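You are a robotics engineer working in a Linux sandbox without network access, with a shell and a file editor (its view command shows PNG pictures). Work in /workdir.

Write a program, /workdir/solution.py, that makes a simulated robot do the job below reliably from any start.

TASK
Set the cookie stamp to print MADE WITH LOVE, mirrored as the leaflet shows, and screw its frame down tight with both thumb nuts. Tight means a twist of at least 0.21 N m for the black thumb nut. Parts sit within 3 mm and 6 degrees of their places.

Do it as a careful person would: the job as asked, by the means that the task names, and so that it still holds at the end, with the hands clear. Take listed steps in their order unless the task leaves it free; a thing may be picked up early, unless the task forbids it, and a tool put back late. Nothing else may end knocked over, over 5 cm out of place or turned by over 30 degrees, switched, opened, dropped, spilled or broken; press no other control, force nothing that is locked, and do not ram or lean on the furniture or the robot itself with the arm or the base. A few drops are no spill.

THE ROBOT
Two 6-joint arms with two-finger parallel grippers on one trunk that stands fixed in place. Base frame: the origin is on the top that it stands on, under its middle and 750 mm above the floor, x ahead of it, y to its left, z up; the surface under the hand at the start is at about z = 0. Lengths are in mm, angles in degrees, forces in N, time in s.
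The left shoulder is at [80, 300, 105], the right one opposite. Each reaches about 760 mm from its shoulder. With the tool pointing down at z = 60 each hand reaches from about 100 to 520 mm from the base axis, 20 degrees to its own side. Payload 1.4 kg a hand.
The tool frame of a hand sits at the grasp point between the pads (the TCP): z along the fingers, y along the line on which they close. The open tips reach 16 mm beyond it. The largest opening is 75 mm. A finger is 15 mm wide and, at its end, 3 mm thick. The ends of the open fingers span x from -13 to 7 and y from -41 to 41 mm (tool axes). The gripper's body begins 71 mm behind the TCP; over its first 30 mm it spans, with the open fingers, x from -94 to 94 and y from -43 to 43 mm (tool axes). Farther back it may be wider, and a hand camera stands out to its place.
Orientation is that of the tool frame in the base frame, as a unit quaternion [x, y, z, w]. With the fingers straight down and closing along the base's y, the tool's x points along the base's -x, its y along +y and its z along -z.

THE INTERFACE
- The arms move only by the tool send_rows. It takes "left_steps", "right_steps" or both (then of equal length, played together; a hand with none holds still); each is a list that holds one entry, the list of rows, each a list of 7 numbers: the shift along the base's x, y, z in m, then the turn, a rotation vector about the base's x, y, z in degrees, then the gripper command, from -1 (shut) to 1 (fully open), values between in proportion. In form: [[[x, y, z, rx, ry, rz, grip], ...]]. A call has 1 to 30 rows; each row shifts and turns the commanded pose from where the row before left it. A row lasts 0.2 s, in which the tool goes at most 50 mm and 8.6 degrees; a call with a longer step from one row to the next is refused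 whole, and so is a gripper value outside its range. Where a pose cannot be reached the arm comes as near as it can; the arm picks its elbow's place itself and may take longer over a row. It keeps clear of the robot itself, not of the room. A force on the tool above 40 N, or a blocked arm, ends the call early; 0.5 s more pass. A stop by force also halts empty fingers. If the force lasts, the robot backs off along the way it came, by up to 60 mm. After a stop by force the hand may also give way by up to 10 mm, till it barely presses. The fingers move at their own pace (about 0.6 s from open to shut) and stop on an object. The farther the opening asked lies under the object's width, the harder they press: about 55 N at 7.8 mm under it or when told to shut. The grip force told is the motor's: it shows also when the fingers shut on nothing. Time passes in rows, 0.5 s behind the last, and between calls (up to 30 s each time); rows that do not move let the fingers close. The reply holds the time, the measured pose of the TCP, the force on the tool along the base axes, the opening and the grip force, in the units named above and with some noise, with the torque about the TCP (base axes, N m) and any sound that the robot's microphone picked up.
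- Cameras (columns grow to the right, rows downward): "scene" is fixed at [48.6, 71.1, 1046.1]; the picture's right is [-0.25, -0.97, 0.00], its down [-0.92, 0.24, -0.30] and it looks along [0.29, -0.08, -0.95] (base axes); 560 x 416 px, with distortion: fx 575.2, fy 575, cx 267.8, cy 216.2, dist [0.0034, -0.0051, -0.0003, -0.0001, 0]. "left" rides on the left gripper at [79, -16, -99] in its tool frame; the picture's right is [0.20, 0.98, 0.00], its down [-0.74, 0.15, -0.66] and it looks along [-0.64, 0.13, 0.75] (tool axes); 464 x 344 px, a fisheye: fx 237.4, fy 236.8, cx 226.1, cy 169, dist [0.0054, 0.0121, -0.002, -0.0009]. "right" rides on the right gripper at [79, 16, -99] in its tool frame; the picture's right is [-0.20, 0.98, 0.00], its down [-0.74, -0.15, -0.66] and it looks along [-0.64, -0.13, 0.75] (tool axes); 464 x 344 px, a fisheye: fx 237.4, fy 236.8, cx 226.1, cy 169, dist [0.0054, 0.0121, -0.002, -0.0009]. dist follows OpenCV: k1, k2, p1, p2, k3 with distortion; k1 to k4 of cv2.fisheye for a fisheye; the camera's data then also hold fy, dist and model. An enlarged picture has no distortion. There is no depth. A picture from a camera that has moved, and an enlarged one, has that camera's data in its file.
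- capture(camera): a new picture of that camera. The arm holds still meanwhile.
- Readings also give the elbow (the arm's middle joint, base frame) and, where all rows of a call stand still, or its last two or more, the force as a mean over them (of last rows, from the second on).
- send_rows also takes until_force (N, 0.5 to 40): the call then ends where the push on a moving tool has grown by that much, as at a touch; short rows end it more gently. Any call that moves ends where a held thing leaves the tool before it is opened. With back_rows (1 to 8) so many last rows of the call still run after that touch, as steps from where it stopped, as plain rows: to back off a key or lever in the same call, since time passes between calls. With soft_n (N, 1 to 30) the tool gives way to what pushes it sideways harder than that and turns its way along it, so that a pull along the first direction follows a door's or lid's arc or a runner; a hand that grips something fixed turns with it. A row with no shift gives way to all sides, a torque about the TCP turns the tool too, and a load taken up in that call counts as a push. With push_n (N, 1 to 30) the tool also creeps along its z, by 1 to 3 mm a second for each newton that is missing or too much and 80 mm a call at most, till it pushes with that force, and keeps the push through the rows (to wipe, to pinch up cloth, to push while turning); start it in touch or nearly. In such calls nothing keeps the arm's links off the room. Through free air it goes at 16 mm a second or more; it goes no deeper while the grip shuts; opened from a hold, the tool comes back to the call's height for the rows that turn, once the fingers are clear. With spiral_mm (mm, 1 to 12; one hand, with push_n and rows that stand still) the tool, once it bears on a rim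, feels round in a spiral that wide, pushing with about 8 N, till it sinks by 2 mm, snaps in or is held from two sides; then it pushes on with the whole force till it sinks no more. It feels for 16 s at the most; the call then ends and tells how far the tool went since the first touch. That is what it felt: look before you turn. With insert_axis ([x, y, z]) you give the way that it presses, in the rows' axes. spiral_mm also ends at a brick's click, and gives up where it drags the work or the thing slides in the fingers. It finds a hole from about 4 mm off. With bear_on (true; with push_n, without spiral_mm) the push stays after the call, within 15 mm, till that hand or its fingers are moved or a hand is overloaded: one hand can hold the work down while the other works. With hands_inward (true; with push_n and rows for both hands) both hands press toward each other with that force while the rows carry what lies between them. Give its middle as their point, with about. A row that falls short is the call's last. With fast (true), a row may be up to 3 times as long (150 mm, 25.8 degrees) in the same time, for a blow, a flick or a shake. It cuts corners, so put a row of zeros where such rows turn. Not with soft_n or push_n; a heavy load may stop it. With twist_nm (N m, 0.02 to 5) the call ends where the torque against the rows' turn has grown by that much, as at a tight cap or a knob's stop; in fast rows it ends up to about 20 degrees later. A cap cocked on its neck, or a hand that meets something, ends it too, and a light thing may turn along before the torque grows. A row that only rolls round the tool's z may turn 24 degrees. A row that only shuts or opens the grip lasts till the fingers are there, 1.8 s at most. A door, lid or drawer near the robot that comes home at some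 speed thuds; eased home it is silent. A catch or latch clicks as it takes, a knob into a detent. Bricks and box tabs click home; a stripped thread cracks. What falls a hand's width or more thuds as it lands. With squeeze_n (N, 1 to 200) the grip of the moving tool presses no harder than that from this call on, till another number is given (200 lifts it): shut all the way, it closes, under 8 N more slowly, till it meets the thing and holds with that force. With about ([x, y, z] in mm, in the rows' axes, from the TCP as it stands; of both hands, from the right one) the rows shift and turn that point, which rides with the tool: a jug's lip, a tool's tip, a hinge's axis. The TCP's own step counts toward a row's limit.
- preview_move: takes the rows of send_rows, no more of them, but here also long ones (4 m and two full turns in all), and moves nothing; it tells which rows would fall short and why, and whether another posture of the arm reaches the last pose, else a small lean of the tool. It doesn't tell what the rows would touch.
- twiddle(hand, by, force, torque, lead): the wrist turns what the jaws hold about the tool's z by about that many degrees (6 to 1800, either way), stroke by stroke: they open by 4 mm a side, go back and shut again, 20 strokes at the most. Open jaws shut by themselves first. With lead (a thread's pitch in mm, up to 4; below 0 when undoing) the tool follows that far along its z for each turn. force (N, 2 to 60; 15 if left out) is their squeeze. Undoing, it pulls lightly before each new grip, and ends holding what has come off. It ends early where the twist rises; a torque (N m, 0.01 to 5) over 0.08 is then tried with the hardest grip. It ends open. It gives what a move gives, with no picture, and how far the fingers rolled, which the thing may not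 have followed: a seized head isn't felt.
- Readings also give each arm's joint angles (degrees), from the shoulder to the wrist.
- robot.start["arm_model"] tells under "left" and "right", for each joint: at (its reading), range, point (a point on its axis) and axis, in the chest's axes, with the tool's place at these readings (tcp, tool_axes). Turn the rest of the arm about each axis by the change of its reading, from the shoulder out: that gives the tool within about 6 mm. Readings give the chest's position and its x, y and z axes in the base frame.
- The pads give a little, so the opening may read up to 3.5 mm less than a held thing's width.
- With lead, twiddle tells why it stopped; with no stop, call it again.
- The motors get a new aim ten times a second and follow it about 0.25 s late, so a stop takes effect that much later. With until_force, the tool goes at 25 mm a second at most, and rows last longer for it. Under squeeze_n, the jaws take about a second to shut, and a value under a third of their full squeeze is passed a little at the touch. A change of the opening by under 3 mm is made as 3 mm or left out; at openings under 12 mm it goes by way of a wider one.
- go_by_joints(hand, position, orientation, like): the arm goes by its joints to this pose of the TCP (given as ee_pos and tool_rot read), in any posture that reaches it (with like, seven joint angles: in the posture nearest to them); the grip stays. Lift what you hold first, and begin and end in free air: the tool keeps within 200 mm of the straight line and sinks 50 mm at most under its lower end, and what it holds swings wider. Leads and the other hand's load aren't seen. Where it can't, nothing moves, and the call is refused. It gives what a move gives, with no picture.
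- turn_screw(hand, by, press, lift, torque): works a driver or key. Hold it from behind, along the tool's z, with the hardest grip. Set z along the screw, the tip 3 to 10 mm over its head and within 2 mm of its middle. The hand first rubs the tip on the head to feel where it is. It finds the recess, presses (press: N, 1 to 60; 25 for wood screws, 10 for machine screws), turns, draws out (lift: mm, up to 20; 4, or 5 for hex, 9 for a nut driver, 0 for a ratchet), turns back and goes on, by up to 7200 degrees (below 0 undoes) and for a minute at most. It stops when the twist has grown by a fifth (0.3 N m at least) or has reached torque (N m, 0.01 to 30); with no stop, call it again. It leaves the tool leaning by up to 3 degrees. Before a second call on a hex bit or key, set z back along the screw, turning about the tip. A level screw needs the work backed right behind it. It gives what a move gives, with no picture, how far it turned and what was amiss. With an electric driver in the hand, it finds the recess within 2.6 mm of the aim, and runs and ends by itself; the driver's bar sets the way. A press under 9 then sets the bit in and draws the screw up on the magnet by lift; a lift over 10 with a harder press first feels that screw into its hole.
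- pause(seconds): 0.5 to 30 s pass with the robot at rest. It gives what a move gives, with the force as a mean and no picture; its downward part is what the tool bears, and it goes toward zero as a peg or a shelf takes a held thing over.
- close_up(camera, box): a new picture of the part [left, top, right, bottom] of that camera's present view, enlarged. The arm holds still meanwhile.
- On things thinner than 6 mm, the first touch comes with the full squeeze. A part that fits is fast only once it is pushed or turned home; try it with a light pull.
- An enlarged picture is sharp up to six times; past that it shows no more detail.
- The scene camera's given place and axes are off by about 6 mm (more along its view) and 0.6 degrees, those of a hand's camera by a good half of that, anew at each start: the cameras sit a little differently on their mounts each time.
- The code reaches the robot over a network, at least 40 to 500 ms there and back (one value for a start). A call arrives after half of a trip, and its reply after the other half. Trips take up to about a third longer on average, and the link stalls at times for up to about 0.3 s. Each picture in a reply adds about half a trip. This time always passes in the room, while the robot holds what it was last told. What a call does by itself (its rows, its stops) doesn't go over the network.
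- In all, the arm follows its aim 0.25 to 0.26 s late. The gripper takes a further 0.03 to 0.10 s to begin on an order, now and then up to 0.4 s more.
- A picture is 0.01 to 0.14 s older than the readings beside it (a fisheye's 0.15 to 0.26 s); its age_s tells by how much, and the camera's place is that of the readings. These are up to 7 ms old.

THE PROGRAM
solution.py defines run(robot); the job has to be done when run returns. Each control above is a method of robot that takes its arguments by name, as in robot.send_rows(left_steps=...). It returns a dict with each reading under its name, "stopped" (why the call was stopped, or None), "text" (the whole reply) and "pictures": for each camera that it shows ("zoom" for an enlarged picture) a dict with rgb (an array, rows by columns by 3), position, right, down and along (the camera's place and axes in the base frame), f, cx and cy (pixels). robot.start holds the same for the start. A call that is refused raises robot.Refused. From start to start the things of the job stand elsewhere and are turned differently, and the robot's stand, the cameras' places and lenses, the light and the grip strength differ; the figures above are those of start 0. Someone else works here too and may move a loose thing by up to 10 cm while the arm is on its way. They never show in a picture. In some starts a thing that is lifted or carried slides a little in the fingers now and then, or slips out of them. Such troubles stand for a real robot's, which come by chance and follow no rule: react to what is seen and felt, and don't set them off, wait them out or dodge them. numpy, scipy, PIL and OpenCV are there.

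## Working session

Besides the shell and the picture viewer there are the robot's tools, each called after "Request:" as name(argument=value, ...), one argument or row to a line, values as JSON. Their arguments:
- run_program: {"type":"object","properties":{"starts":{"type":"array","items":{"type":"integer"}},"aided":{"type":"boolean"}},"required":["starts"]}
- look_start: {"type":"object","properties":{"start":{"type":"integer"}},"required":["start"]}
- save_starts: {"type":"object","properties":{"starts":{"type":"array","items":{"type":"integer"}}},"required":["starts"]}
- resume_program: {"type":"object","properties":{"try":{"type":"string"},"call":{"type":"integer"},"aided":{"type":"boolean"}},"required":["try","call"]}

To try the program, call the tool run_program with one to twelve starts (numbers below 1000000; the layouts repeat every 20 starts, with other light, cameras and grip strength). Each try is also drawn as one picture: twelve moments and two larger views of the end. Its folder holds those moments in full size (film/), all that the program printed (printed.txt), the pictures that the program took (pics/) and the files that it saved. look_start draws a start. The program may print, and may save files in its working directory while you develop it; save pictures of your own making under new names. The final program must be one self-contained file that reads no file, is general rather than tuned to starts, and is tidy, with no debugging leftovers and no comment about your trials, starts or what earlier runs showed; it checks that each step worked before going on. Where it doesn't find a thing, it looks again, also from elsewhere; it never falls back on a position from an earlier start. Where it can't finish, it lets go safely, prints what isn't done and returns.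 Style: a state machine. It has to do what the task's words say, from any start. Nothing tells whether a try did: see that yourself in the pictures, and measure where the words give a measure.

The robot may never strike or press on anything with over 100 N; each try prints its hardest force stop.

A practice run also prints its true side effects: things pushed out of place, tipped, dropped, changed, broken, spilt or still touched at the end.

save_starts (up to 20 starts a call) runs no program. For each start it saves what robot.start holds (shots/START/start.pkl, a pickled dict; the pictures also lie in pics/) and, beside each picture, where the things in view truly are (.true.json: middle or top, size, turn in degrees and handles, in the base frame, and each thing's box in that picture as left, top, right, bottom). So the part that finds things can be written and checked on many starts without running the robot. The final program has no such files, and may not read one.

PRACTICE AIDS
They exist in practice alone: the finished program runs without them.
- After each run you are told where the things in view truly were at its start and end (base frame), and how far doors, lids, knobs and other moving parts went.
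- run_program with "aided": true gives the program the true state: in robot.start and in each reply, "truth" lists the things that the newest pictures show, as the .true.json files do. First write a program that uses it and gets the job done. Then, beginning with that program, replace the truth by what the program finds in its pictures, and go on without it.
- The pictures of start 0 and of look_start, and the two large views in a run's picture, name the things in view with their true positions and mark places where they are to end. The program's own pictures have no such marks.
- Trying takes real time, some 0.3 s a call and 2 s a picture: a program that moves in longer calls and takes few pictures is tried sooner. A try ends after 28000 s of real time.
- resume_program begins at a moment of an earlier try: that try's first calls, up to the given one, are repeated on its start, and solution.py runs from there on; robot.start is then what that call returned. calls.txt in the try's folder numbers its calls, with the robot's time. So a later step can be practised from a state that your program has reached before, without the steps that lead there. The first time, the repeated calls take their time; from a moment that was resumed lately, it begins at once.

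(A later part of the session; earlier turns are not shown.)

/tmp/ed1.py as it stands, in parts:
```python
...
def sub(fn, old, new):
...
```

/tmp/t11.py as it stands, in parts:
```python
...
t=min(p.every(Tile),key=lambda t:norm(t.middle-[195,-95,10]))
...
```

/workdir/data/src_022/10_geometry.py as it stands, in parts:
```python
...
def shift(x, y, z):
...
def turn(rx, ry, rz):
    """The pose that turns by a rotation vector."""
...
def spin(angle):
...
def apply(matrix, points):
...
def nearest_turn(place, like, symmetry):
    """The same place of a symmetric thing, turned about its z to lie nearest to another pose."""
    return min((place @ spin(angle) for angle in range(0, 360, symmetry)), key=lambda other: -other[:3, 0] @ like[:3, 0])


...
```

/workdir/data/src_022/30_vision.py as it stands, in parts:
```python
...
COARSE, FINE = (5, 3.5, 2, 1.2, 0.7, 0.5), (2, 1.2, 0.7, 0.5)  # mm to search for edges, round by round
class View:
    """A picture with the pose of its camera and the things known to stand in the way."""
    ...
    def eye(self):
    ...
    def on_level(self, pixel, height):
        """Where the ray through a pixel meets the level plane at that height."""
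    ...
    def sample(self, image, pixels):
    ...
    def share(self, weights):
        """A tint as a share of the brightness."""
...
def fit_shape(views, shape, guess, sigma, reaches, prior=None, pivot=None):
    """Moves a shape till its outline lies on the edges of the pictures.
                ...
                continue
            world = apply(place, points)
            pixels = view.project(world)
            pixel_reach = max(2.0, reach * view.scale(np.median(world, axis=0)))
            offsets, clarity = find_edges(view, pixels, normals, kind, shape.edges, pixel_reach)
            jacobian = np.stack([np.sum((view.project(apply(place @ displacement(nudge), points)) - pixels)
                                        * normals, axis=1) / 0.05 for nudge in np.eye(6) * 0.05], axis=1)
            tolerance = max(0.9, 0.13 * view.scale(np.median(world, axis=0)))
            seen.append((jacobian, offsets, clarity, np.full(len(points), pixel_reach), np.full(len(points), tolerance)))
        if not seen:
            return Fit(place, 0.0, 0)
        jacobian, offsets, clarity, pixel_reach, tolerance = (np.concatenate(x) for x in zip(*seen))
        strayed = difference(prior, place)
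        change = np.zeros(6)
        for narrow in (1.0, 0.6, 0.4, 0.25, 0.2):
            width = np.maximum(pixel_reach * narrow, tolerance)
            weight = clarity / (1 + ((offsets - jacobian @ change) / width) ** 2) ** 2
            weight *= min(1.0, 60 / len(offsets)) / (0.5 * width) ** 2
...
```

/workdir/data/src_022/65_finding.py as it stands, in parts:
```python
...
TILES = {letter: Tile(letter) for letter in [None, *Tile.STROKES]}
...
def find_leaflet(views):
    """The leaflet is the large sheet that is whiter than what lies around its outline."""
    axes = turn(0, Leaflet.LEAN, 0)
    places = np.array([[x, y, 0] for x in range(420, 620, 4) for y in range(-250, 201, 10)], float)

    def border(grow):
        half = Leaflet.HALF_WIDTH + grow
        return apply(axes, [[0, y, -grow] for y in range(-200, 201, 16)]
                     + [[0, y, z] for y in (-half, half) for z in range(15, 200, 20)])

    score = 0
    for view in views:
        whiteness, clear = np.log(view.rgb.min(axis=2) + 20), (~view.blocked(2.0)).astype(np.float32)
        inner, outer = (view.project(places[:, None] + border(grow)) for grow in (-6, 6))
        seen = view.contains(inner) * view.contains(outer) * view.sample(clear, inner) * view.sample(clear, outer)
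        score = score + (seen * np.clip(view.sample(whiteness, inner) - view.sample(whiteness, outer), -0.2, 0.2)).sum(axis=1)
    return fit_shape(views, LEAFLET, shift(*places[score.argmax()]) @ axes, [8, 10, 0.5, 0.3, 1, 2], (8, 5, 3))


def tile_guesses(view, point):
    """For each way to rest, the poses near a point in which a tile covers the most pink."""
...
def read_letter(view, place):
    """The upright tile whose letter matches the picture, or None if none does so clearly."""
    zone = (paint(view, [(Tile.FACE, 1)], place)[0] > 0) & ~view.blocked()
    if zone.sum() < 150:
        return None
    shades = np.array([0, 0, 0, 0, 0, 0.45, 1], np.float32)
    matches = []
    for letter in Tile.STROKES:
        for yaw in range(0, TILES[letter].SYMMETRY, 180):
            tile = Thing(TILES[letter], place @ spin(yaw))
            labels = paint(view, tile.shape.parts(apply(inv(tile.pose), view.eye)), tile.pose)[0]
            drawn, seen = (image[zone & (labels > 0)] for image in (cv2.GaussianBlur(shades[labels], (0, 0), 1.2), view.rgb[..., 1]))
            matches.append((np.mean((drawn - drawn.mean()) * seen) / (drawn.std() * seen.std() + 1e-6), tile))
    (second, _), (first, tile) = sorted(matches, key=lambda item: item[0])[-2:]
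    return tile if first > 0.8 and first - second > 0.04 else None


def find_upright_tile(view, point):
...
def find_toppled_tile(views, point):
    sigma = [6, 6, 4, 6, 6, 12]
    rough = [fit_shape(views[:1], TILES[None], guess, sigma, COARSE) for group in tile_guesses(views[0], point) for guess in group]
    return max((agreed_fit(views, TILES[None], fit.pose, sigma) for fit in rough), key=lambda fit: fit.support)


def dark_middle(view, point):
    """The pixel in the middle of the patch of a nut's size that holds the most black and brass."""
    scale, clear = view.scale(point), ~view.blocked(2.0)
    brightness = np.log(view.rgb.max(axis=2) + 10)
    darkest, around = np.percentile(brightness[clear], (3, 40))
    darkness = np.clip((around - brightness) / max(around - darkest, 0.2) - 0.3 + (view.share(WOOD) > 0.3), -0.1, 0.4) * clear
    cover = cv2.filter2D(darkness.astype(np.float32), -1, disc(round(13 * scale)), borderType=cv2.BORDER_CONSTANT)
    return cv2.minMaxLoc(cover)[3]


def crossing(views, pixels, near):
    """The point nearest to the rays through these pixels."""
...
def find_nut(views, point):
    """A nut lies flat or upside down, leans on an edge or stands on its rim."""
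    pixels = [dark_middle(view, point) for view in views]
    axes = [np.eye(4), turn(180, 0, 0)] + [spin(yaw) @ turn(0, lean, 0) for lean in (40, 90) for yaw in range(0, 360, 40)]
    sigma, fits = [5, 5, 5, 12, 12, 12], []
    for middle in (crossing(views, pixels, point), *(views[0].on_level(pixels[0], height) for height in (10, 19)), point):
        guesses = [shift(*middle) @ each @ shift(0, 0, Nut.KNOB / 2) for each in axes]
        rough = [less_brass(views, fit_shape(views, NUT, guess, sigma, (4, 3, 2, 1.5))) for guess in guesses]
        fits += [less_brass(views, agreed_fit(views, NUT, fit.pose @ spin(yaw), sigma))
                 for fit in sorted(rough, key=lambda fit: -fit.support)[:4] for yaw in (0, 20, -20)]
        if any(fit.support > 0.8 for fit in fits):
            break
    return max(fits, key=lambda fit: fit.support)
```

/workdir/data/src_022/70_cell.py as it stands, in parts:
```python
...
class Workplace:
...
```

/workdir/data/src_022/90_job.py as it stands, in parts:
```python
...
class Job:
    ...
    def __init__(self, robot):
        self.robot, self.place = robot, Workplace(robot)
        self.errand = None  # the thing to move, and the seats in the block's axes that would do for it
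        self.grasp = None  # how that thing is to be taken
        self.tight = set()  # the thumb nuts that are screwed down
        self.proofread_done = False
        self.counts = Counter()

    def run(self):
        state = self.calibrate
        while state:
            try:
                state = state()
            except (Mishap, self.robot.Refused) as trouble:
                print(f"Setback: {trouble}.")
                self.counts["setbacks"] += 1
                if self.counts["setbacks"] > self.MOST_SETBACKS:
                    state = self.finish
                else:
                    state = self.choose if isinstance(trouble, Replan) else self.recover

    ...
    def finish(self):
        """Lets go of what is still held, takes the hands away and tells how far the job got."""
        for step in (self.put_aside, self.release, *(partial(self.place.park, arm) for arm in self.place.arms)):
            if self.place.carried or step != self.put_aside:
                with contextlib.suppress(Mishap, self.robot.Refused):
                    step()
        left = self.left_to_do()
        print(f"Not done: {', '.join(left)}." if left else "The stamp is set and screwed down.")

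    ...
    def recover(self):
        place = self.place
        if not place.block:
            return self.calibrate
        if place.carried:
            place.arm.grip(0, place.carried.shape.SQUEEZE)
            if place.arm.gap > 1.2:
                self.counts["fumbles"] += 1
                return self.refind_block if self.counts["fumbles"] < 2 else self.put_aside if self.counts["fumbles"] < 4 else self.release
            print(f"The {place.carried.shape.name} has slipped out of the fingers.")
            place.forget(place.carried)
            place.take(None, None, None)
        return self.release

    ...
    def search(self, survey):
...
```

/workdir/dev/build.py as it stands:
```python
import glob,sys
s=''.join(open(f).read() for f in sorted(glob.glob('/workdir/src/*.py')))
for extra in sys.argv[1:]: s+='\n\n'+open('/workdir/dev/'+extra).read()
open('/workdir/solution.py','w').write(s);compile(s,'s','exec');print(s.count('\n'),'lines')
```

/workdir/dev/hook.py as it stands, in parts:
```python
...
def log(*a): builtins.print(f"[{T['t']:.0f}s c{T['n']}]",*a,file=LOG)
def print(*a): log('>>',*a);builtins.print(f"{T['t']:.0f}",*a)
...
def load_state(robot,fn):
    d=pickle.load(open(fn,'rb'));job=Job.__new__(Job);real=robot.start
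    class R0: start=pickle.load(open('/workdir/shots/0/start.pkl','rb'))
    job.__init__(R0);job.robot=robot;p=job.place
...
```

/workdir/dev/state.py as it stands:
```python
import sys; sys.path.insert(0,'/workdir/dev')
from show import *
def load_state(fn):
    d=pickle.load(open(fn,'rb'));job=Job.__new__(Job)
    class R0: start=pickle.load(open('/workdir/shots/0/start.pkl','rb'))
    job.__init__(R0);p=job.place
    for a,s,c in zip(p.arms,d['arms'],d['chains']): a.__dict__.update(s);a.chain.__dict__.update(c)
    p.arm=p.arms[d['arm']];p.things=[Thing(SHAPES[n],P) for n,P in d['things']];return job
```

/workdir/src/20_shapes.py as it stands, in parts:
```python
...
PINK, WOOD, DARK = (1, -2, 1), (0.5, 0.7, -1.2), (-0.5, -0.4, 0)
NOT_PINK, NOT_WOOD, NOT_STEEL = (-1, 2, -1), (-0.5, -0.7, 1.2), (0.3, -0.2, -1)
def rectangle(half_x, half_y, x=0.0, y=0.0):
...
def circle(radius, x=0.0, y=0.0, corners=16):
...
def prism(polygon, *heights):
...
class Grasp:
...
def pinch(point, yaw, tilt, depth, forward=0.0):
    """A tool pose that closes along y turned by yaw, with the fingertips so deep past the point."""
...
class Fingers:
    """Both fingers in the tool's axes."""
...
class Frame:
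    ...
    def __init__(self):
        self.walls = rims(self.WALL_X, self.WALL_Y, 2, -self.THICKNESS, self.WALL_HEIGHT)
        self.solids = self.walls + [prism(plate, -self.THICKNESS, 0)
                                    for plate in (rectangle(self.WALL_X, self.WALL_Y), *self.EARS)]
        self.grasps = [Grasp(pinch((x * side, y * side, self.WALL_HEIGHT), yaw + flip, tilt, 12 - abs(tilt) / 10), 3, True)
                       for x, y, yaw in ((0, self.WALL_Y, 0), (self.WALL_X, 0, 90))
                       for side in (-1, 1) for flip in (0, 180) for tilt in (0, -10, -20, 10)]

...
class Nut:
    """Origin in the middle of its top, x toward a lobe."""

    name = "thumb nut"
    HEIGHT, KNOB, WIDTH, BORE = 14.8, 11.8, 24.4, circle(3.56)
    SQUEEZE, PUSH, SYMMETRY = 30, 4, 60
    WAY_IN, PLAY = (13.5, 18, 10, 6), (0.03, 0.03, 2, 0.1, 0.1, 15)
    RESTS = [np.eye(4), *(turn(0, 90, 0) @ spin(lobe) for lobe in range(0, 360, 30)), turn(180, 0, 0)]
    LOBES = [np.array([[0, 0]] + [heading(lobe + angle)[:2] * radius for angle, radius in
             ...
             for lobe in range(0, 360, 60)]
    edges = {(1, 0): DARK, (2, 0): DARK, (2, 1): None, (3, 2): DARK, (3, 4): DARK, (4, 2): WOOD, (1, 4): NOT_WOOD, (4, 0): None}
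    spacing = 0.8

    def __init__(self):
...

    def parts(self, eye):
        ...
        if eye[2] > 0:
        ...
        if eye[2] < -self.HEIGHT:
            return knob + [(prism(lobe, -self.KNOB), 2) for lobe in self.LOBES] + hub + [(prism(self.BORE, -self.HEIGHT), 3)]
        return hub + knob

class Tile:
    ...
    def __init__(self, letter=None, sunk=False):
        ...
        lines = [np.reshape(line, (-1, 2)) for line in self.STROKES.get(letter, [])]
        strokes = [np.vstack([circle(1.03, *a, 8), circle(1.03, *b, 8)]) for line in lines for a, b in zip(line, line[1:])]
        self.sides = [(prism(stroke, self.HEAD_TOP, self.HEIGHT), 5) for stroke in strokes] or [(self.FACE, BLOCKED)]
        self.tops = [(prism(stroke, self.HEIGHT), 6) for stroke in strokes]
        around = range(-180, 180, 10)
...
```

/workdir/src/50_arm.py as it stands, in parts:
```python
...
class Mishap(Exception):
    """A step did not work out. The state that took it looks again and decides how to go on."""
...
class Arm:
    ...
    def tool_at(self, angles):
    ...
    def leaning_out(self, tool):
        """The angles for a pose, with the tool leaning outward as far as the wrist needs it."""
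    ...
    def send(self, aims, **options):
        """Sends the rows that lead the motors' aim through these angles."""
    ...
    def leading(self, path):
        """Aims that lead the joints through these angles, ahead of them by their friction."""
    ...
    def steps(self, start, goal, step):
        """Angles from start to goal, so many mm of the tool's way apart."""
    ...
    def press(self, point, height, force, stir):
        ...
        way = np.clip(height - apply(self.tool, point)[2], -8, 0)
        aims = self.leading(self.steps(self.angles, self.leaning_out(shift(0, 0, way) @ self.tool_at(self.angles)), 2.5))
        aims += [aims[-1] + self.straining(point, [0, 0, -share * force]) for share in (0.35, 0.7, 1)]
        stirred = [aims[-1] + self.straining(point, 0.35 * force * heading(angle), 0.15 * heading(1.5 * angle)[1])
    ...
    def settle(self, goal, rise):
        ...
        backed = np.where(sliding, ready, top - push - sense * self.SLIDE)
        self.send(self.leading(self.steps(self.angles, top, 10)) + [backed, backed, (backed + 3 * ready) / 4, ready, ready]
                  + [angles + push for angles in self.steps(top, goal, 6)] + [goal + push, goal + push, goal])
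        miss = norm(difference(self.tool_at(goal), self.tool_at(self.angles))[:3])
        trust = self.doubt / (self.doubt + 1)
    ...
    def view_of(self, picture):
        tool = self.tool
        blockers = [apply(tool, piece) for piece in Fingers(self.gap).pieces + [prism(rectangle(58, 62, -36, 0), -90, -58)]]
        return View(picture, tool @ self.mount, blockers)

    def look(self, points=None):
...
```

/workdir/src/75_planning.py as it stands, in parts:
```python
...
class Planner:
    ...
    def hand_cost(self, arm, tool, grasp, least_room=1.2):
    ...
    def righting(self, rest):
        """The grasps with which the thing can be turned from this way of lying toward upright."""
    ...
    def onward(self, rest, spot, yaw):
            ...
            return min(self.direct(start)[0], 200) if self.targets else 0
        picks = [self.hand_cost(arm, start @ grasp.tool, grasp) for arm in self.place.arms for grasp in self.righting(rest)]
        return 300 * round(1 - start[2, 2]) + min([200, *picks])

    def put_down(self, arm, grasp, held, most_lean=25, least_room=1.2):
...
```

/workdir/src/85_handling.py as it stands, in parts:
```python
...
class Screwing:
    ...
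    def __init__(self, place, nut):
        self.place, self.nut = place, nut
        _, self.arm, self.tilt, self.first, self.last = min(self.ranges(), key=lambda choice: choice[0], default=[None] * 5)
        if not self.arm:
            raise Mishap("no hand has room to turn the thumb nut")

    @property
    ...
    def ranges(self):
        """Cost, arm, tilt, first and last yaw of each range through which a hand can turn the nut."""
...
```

```bash
cd /workdir && python - <<'EOF'
exec(open('/tmp/ed1.py').read())
sub('10_geometry.py','''    return min((place @ spin(angle) for angle in range(0, 360, symmetry)), key=lambda other: -other[:3, 0] @ like[:3, 0])
''','''    turned = [place @ spin(angle) for angle in range(0, 360, symmetry)]
    return max(turned, key=lambda other: other[:3, 0] @ like[:3, 0])
''')
sub('20_shapes.py','''        self.grasps = [Grasp(pinch((x * side, y * side, self.WALL_HEIGHT), yaw + flip, tilt, 12 - abs(tilt) / 10), 3, True)
''','''        self.grasps = [Grasp(pinch((x * side, y * side, self.WALL_HEIGHT), yaw + flip, tilt, 12 - abs(tilt) / 10),
                             3, True)
''')
sub('20_shapes.py','''(4, 2): WOOD, (1, 4): NOT_WOOD, (4, 0): None}''','''(4, 2): WOOD,
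             (1, 4): NOT_WOOD, (4, 0): None}''')
sub('20_shapes.py','''            return knob + [(prism(lobe, -self.KNOB), 2) for lobe in self.LOBES] + hub + [(prism(self.BORE, -self.HEIGHT), 3)]
''','''            underside = [(prism(lobe, -self.KNOB), 2) for lobe in self.LOBES]
            return knob + underside + hub + [(prism(self.BORE, -self.HEIGHT), 3)]
''')
sub('20_shapes.py','''        strokes = [np.vstack([circle(1.03, *a, 8), circle(1.03, *b, 8)]) for line in lines for a, b in zip(line, line[1:])]
''','''        strokes = [np.vstack([circle(1.03, *a, 8), circle(1.03, *b, 8)])
                   for line in lines for a, b in zip(line, line[1:])]
''')
sub('30_vision.py','''            seen.append((jacobian, offsets, clarity, np.full(len(points), pixel_reach), np.full(len(points), tolerance)))
''','''            each = np.ones(len(points))
            seen.append((jacobian, offsets, clarity, pixel_reach * each, tolerance * each))
''')
sub('50_arm.py','''        aims = self.leading(self.steps(self.angles, self.leaning_out(shift(0, 0, way) @ self.tool_at(self.angles)), 2.5))
''','''        goal = self.leaning_out(shift(0, 0, way) @ self.tool_at(self.angles))
        aims = self.leading(self.steps(self.angles, goal, 2.5))
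''')
sub('50_arm.py','''        self.send(self.leading(self.steps(self.angles, top, 10)) + [backed, backed, (backed + 3 * ready) / 4, ready, ready]
''','''        self.send(self.leading(self.steps(self.angles, top, 10))
                  + [backed, backed, (backed + 3 * ready) / 4, ready, ready]
''')
sub('50_arm.py','''        blockers = [apply(tool, piece) for piece in Fingers(self.gap).pieces + [prism(rectangle(58, 62, -36, 0), -90, -58)]]
        return View(picture, tool @ self.mount, blockers)
''','''        hand = Fingers(self.gap).pieces + [prism(rectangle(58, 62, -36, 0), -90, -58)]
        return View(picture, tool @ self.mount, [apply(tool, piece) for piece in hand])
''')
sub('65_finding.py','''        score = score + (seen * np.clip(view.sample(whiteness, inner) - view.sample(whiteness, outer), -0.2, 0.2)).sum(axis=1)
''','''        contrast = view.sample(whiteness, inner) - view.sample(whiteness, outer)
        score = score + (seen * np.clip(contrast, -0.2, 0.2)).sum(axis=1)
''')
sub('65_finding.py','''            drawn, seen = (image[zone & (labels > 0)] for image in (cv2.GaussianBlur(shades[labels], (0, 0), 1.2), view.rgb[..., 1]))
''','''            face = zone & (labels > 0)
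            drawn, seen = cv2.GaussianBlur(shades[labels], (0, 0), 1.2)[face], view.rgb[face, 1]
''')
sub('65_finding.py','''    rough = [fit_shape(views[:1], TILES[None], guess, sigma, COARSE) for group in tile_guesses(views[0], point) for guess in group]
''','''    rough = [fit_shape(views[:1], TILES[None], guess, sigma, COARSE)
             for group in tile_guesses(views[0], point) for guess in group]
''')
sub('65_finding.py','''    darkness = np.clip((around - brightness) / max(around - darkest, 0.2) - 0.3 + (view.share(WOOD) > 0.3), -0.1, 0.4) * clear
''','''    black, brass = (around - brightness) / max(around - darkest, 0.2), view.share(WOOD) > 0.3
    darkness = np.clip(black - 0.3 + brass, -0.1, 0.4) * clear
''')
sub('65_finding.py','''    axes = [np.eye(4), turn(180, 0, 0)] + [spin(yaw) @ turn(0, lean, 0) for lean in (40, 90) for yaw in range(0, 360, 40)]
    sigma, fits = [5, 5, 5, 12, 12, 12], []
    for middle in (crossing(views, pixels, point), *(views[0].on_level(pixels[0], height) for height in (10, 19)), point):
''','''    axes = [np.eye(4), turn(180, 0, 0)]
    axes += [spin(yaw) @ turn(0, lean, 0) for lean in (40, 90) for yaw in range(0, 360, 40)]
    middles = [crossing(views, pixels, point), *(views[0].on_level(pixels[0], height) for height in (10, 19)), point]
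    sigma, fits = [5, 5, 5, 12, 12, 12], []
    for middle in middles:
''')
sub('75_planning.py','''        picks = [self.hand_cost(arm, start @ grasp.tool, grasp) for arm in self.place.arms for grasp in self.righting(rest)]
''','''        picks = [self.hand_cost(arm, start @ grasp.tool, grasp)
                 for arm in self.place.arms for grasp in self.righting(rest)]
''')
sub('85_handling.py','''        _, self.arm, self.tilt, self.first, self.last = min(self.ranges(), key=lambda choice: choice[0], default=[None] * 5)
        if not self.arm:
            raise Mishap("no hand has room to turn the thumb nut")
''','''        ranges = list(self.ranges())
        if not ranges:
            raise Mishap("no hand has room to turn the thumb nut")
        _, self.arm, self.tilt, self.first, self.last = min(ranges, key=lambda choice: choice[0])
''')
sub('90_job.py','''                return self.refind_block if self.counts["fumbles"] < 2 else self.put_aside if self.counts["fumbles"] < 4 else self.release
''','''                if self.counts["fumbles"] < 2:
                    return self.refind_block
                return self.put_aside if self.counts["fumbles"] < 4 else self.release
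''')
sub('90_job.py','''            except (Mishap, self.robot.Refused) as trouble:
''','''            except self.troubles as trouble:
''')
sub('90_job.py','''contextlib.suppress(Mishap, self.robot.Refused)''','''contextlib.suppress(*self.troubles)''')
sub('90_job.py','''        self.robot, self.place = robot, Workplace(robot)
''','''        self.place = Workplace(robot)
        self.troubles = (Mishap, robot.Refused, ValueError, cv2.error)  # the last two from unusable pictures
''')
EOF
grep -n "self.robot" src/90_job.py; python dev/build.py && awk 'length>120{print FILENAME": "FNR": "length}' src/*.py; sed -n 1,125p src/20_shapes.py
```

```text
2294 lines
# ----------------------------------------------------------------------------------------------
# The shapes of things. "parts" gives convex pieces with a label, in the order to paint them in.
# "edges" names the borders between labels that show in a picture, with the tint that falls from
# the inside to the outside (None: any change). "solids" are what a hand has to keep clear of.
# WAY_IN holds heights above a part's seat: where it enters, how far above that it hovers first,
# below which it is surely in, and where it comes to rest. PLAY tells how it can stray on the block.
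# ----------------------------------------------------------------------------------------------

BLOCKED = 255  # the label of what hides other things, and has no edges to go by
PINK, WOOD, DARK = (1, -2, 1), (0.5, 0.7, -1.2), (-0.5, -0.4, 0)
NOT_PINK, NOT_WOOD, NOT_STEEL = (-1, 2, -1), (-0.5, -0.7, 1.2), (0.3, -0.2, -1)


def rectangle(half_x, half_y, x=0.0, y=0.0):
    return np.array([[-1, -1], [1, -1], [1, 1], [-1, 1]]) * [half_x, half_y] + [x, y]


def circle(radius, x=0.0, y=0.0, corners=16):
    return np.array([heading(a)[:2] for a in np.arange(corners) * 360 / corners]) * radius + [x, y]


def prism(polygon, *heights):
    return np.vstack([np.c_[polygon, np.full(len(polygon), float(z))] for z in heights])


def rims(half_x, half_y, half_width, *heights):
    """Four walls along the sides of a rectangle."""
    return [prism(wall, *heights) for side in (-1, 1)
            for wall in (rectangle(half_width, half_y + half_width, side * half_x, 0),
                         rectangle(half_x + half_width, half_width, 0, side * half_y))]


@dataclass(eq=False)
class Grasp:
    tool: np.ndarray  # in the axes of the thing
    width: float
    exact: bool  # fit for setting the thing into its place


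def pinch(point, yaw, tilt, depth, forward=0.0):
    """A tool pose that closes along y turned by yaw, with the fingertips so deep past the point."""
    return shift(*point) @ spin(yaw) @ turn(0, tilt, 0) @ DOWN @ shift(forward, 0, depth - Fingers.TIP)


class Slab:
    """Something flat that lies on the table, with the origin in the middle of its underside."""

    spacing = 3.0

    def __init__(self, name, outline, height, tint, solids):
        self.name, self.outline, self.height, self.solids = name, outline, height, solids
        self.edges, self.floor = {(1, 0): tint}, solids[0][:, 2].max()

    def parts(self, eye):
        return [(prism(self.outline, 0, self.height), 1)]


TRAY = Slab("tray", rectangle(135, 87.5), 6.0, DARK, [prism(rectangle(135, 87.5), 0, 4), *rims(132, 84.5, 3, 0, 9)])
BOARD = Slab("board", rectangle(115, 100), 10.0, WOOD, [prism(rectangle(115, 100), 0, 10)])


class Leaflet:
    """Origin in the middle of its lower edge, z up the sheet, x through it."""

    name = "leaflet"
    LEAN, HALF_WIDTH, LENGTH = 30.5, 211.0, 304.0
    solids = [prism(rectangle(40, HALF_WIDTH, 40, 0), 0, LENGTH)]
    edges = {(1, 0): None}
    spacing = 4.0

    def parts(self, eye):
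        return [(prism(rectangle(0, self.HALF_WIDTH), 0, self.LENGTH), 1)]


class Block:
    """Origin in the middle of its top, x along the rows."""

    name = "block"
    HEIGHT, POCKET_DEPTH, STUD_HEIGHT, STUD_X = 28.0, 9.0, 16.0, 92.0
    OUTLINE = rectangle(110, 62.5)
    POCKETS = [(21.5 * (column - 1.5), 34.0 * (1 - row)) for row in range(3) for column in range(4)]
    FIGURE = [rectangle(9.5, 9.5, x, y) for x, y in POCKETS] + [OUTLINE]
    edges = {(3, 2): NOT_WOOD, (2, 0): WOOD, (2, 1): None, (4, 2): NOT_WOOD, (1, 0): WOOD}
    spacing = 2.0

    def __init__(self, load=()):
        studs = [np.vstack([prism(circle(3, x), 0, self.STUD_HEIGHT - 1), prism(circle(2, x), self.STUD_HEIGHT)])
                 for x in (-self.STUD_X, self.STUD_X)]
        self.solids, self.load = [prism(self.OUTLINE, -self.HEIGHT, 0), *studs], load

    def parts(self, eye):
        return ([(self.solids[0], 1), (prism(self.OUTLINE, 0), 2)]
                + [(prism(pocket, 0), 3) for pocket in self.FIGURE[:-1]] + [(stud, 4) for stud in self.solids[1:]]
                + [(hull, BLOCKED) for hull in self.load])


class Fingers:
    """Both fingers in the tool's axes."""

    TIP = 16.0
    # z, back edge, front edge, inner face and outer face (both from half the gap)
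    SECTIONS = [(16, -4.5, 7, -0.06, 2.83), (-8, -25.75, 6.7, 0.3, 7.3), (-38, -60, 7, 0, 23), (-60, -94, 7, 0, 27)]
    edges = {(1, 0): DARK}
    spacing = 0.7

    def __init__(self, gap):
        self.pieces = [np.array([[x, side * (gap / 2 + y), z] for z, *sizes in pair
                                 for x in sizes[:2] for y in sizes[2:]], float)
                       for pair in zip(self.SECTIONS, self.SECTIONS[1:]) for side in (-1, 1)]

    def parts(self, eye):
        return [(piece, BLOCKED) for piece in self.pieces[2:]] + [(piece, 1) for piece in self.pieces[:2]]


class Frame:
    """Origin in the middle of its plate's top, x toward an ear."""

    name = "frame"
    THICKNESS, WALL_HEIGHT, WALL_X, WALL_Y = 2.0, 19.0, 51.3, 54.5
    SQUEEZE, PUSH, SYMMETRY, RESTS = 55, 4, 180, [np.eye(4)]
    WAY_IN, PLAY = (15, 20, 5, 0), (1, 1, 0.02, 0.02, 0.02, 1)
    FIGURE = [rectangle(42.6, 7.57, 0, y) for y in (-34, 0, 34)]
    EARS = [np.array([[50, -31.3], [50, 31.3], [106.1, 13.1], [106.1, -13.1]]) * [side, 1] for side in (-1, 1)]
    edges = {(3, 1): NOT_STEEL, (2, 0): None, (4, 2): None}
    spacing = 1.5
```

```bash
cd /workdir && sed -i "s#class R0: start=pickle.load(open('/workdir/shots/0/start.pkl','rb'))#class R0: start=pickle.load(open('/workdir/shots/0/start.pkl','rb'));Refused=KeyError#" dev/state.py dev/hook.py && python /tmp/t10.py | head -3 && python /tmp/t11.py | head -2 | cut -c1-100 && python - <<'EOF'
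import sys; sys.path.insert(0,'/workdir/dev')
from show import *
# re-run the reworded finders on saved pictures
import pickle
def views(run,n):
    d=pickle.load(open(f'/workdir/runs/{run}/fits/{n}.pkl','rb'));out=[]
    for v in d[0]:
        w=View.__new__(View);w.__dict__.update(v);w.rgb=w.rgb.astype(np.float32);out.append(w)
    return out,d
vs,d=views('022_start88',91);t=find_upright_tile(vs[0],d[3][:3,3]+[0,0,12]);print(t.shape.name)
vs,d=views('022_start88',118);print(find_toppled_tile(vs,np.array([192,-97,12.])).support)
vs,d=views('022_start88',89);print(find_leaflet(vs).support)
import re
n=[int(re.search(r'fit#(\d+)',l).group(1)) for l in open('/workdir/runs/022_start88/log.txt') if 'thumb nut' in l and 'fit#' in l][0]
vs,d=views('022_start88',n);print(find_nut(vs,d[3][:3,3]-[0,0,5]).support)
EOF
mkdir -p data/src_023 && cp src/*.py data/src_023/ && python dev/build.py hook.py && cat dev/cap.txt
```

```text
72.97122439400178 left
35.45952861891565 [ 180.9 -100.    19.9] [-87.6 -58.9  77.8  61.6  44.6  81.2]
[-90.9 -57.6  68.5  76.   27.5 -94.8] [ 187.8 -102.8   69.4] 21
72.16185908918712 right [-3.  -0.  17.7]
[0. 0. 0. 0. 0. 0.] 36 [ 179.3 -100.    17.9] [ 58.8  -0.  -80.9] 0.0 2.2902859067330255 11.16879739
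tile M
0.9474856087759314
0.7640449438202247
0.9349159472966833
2388 lines
100
```

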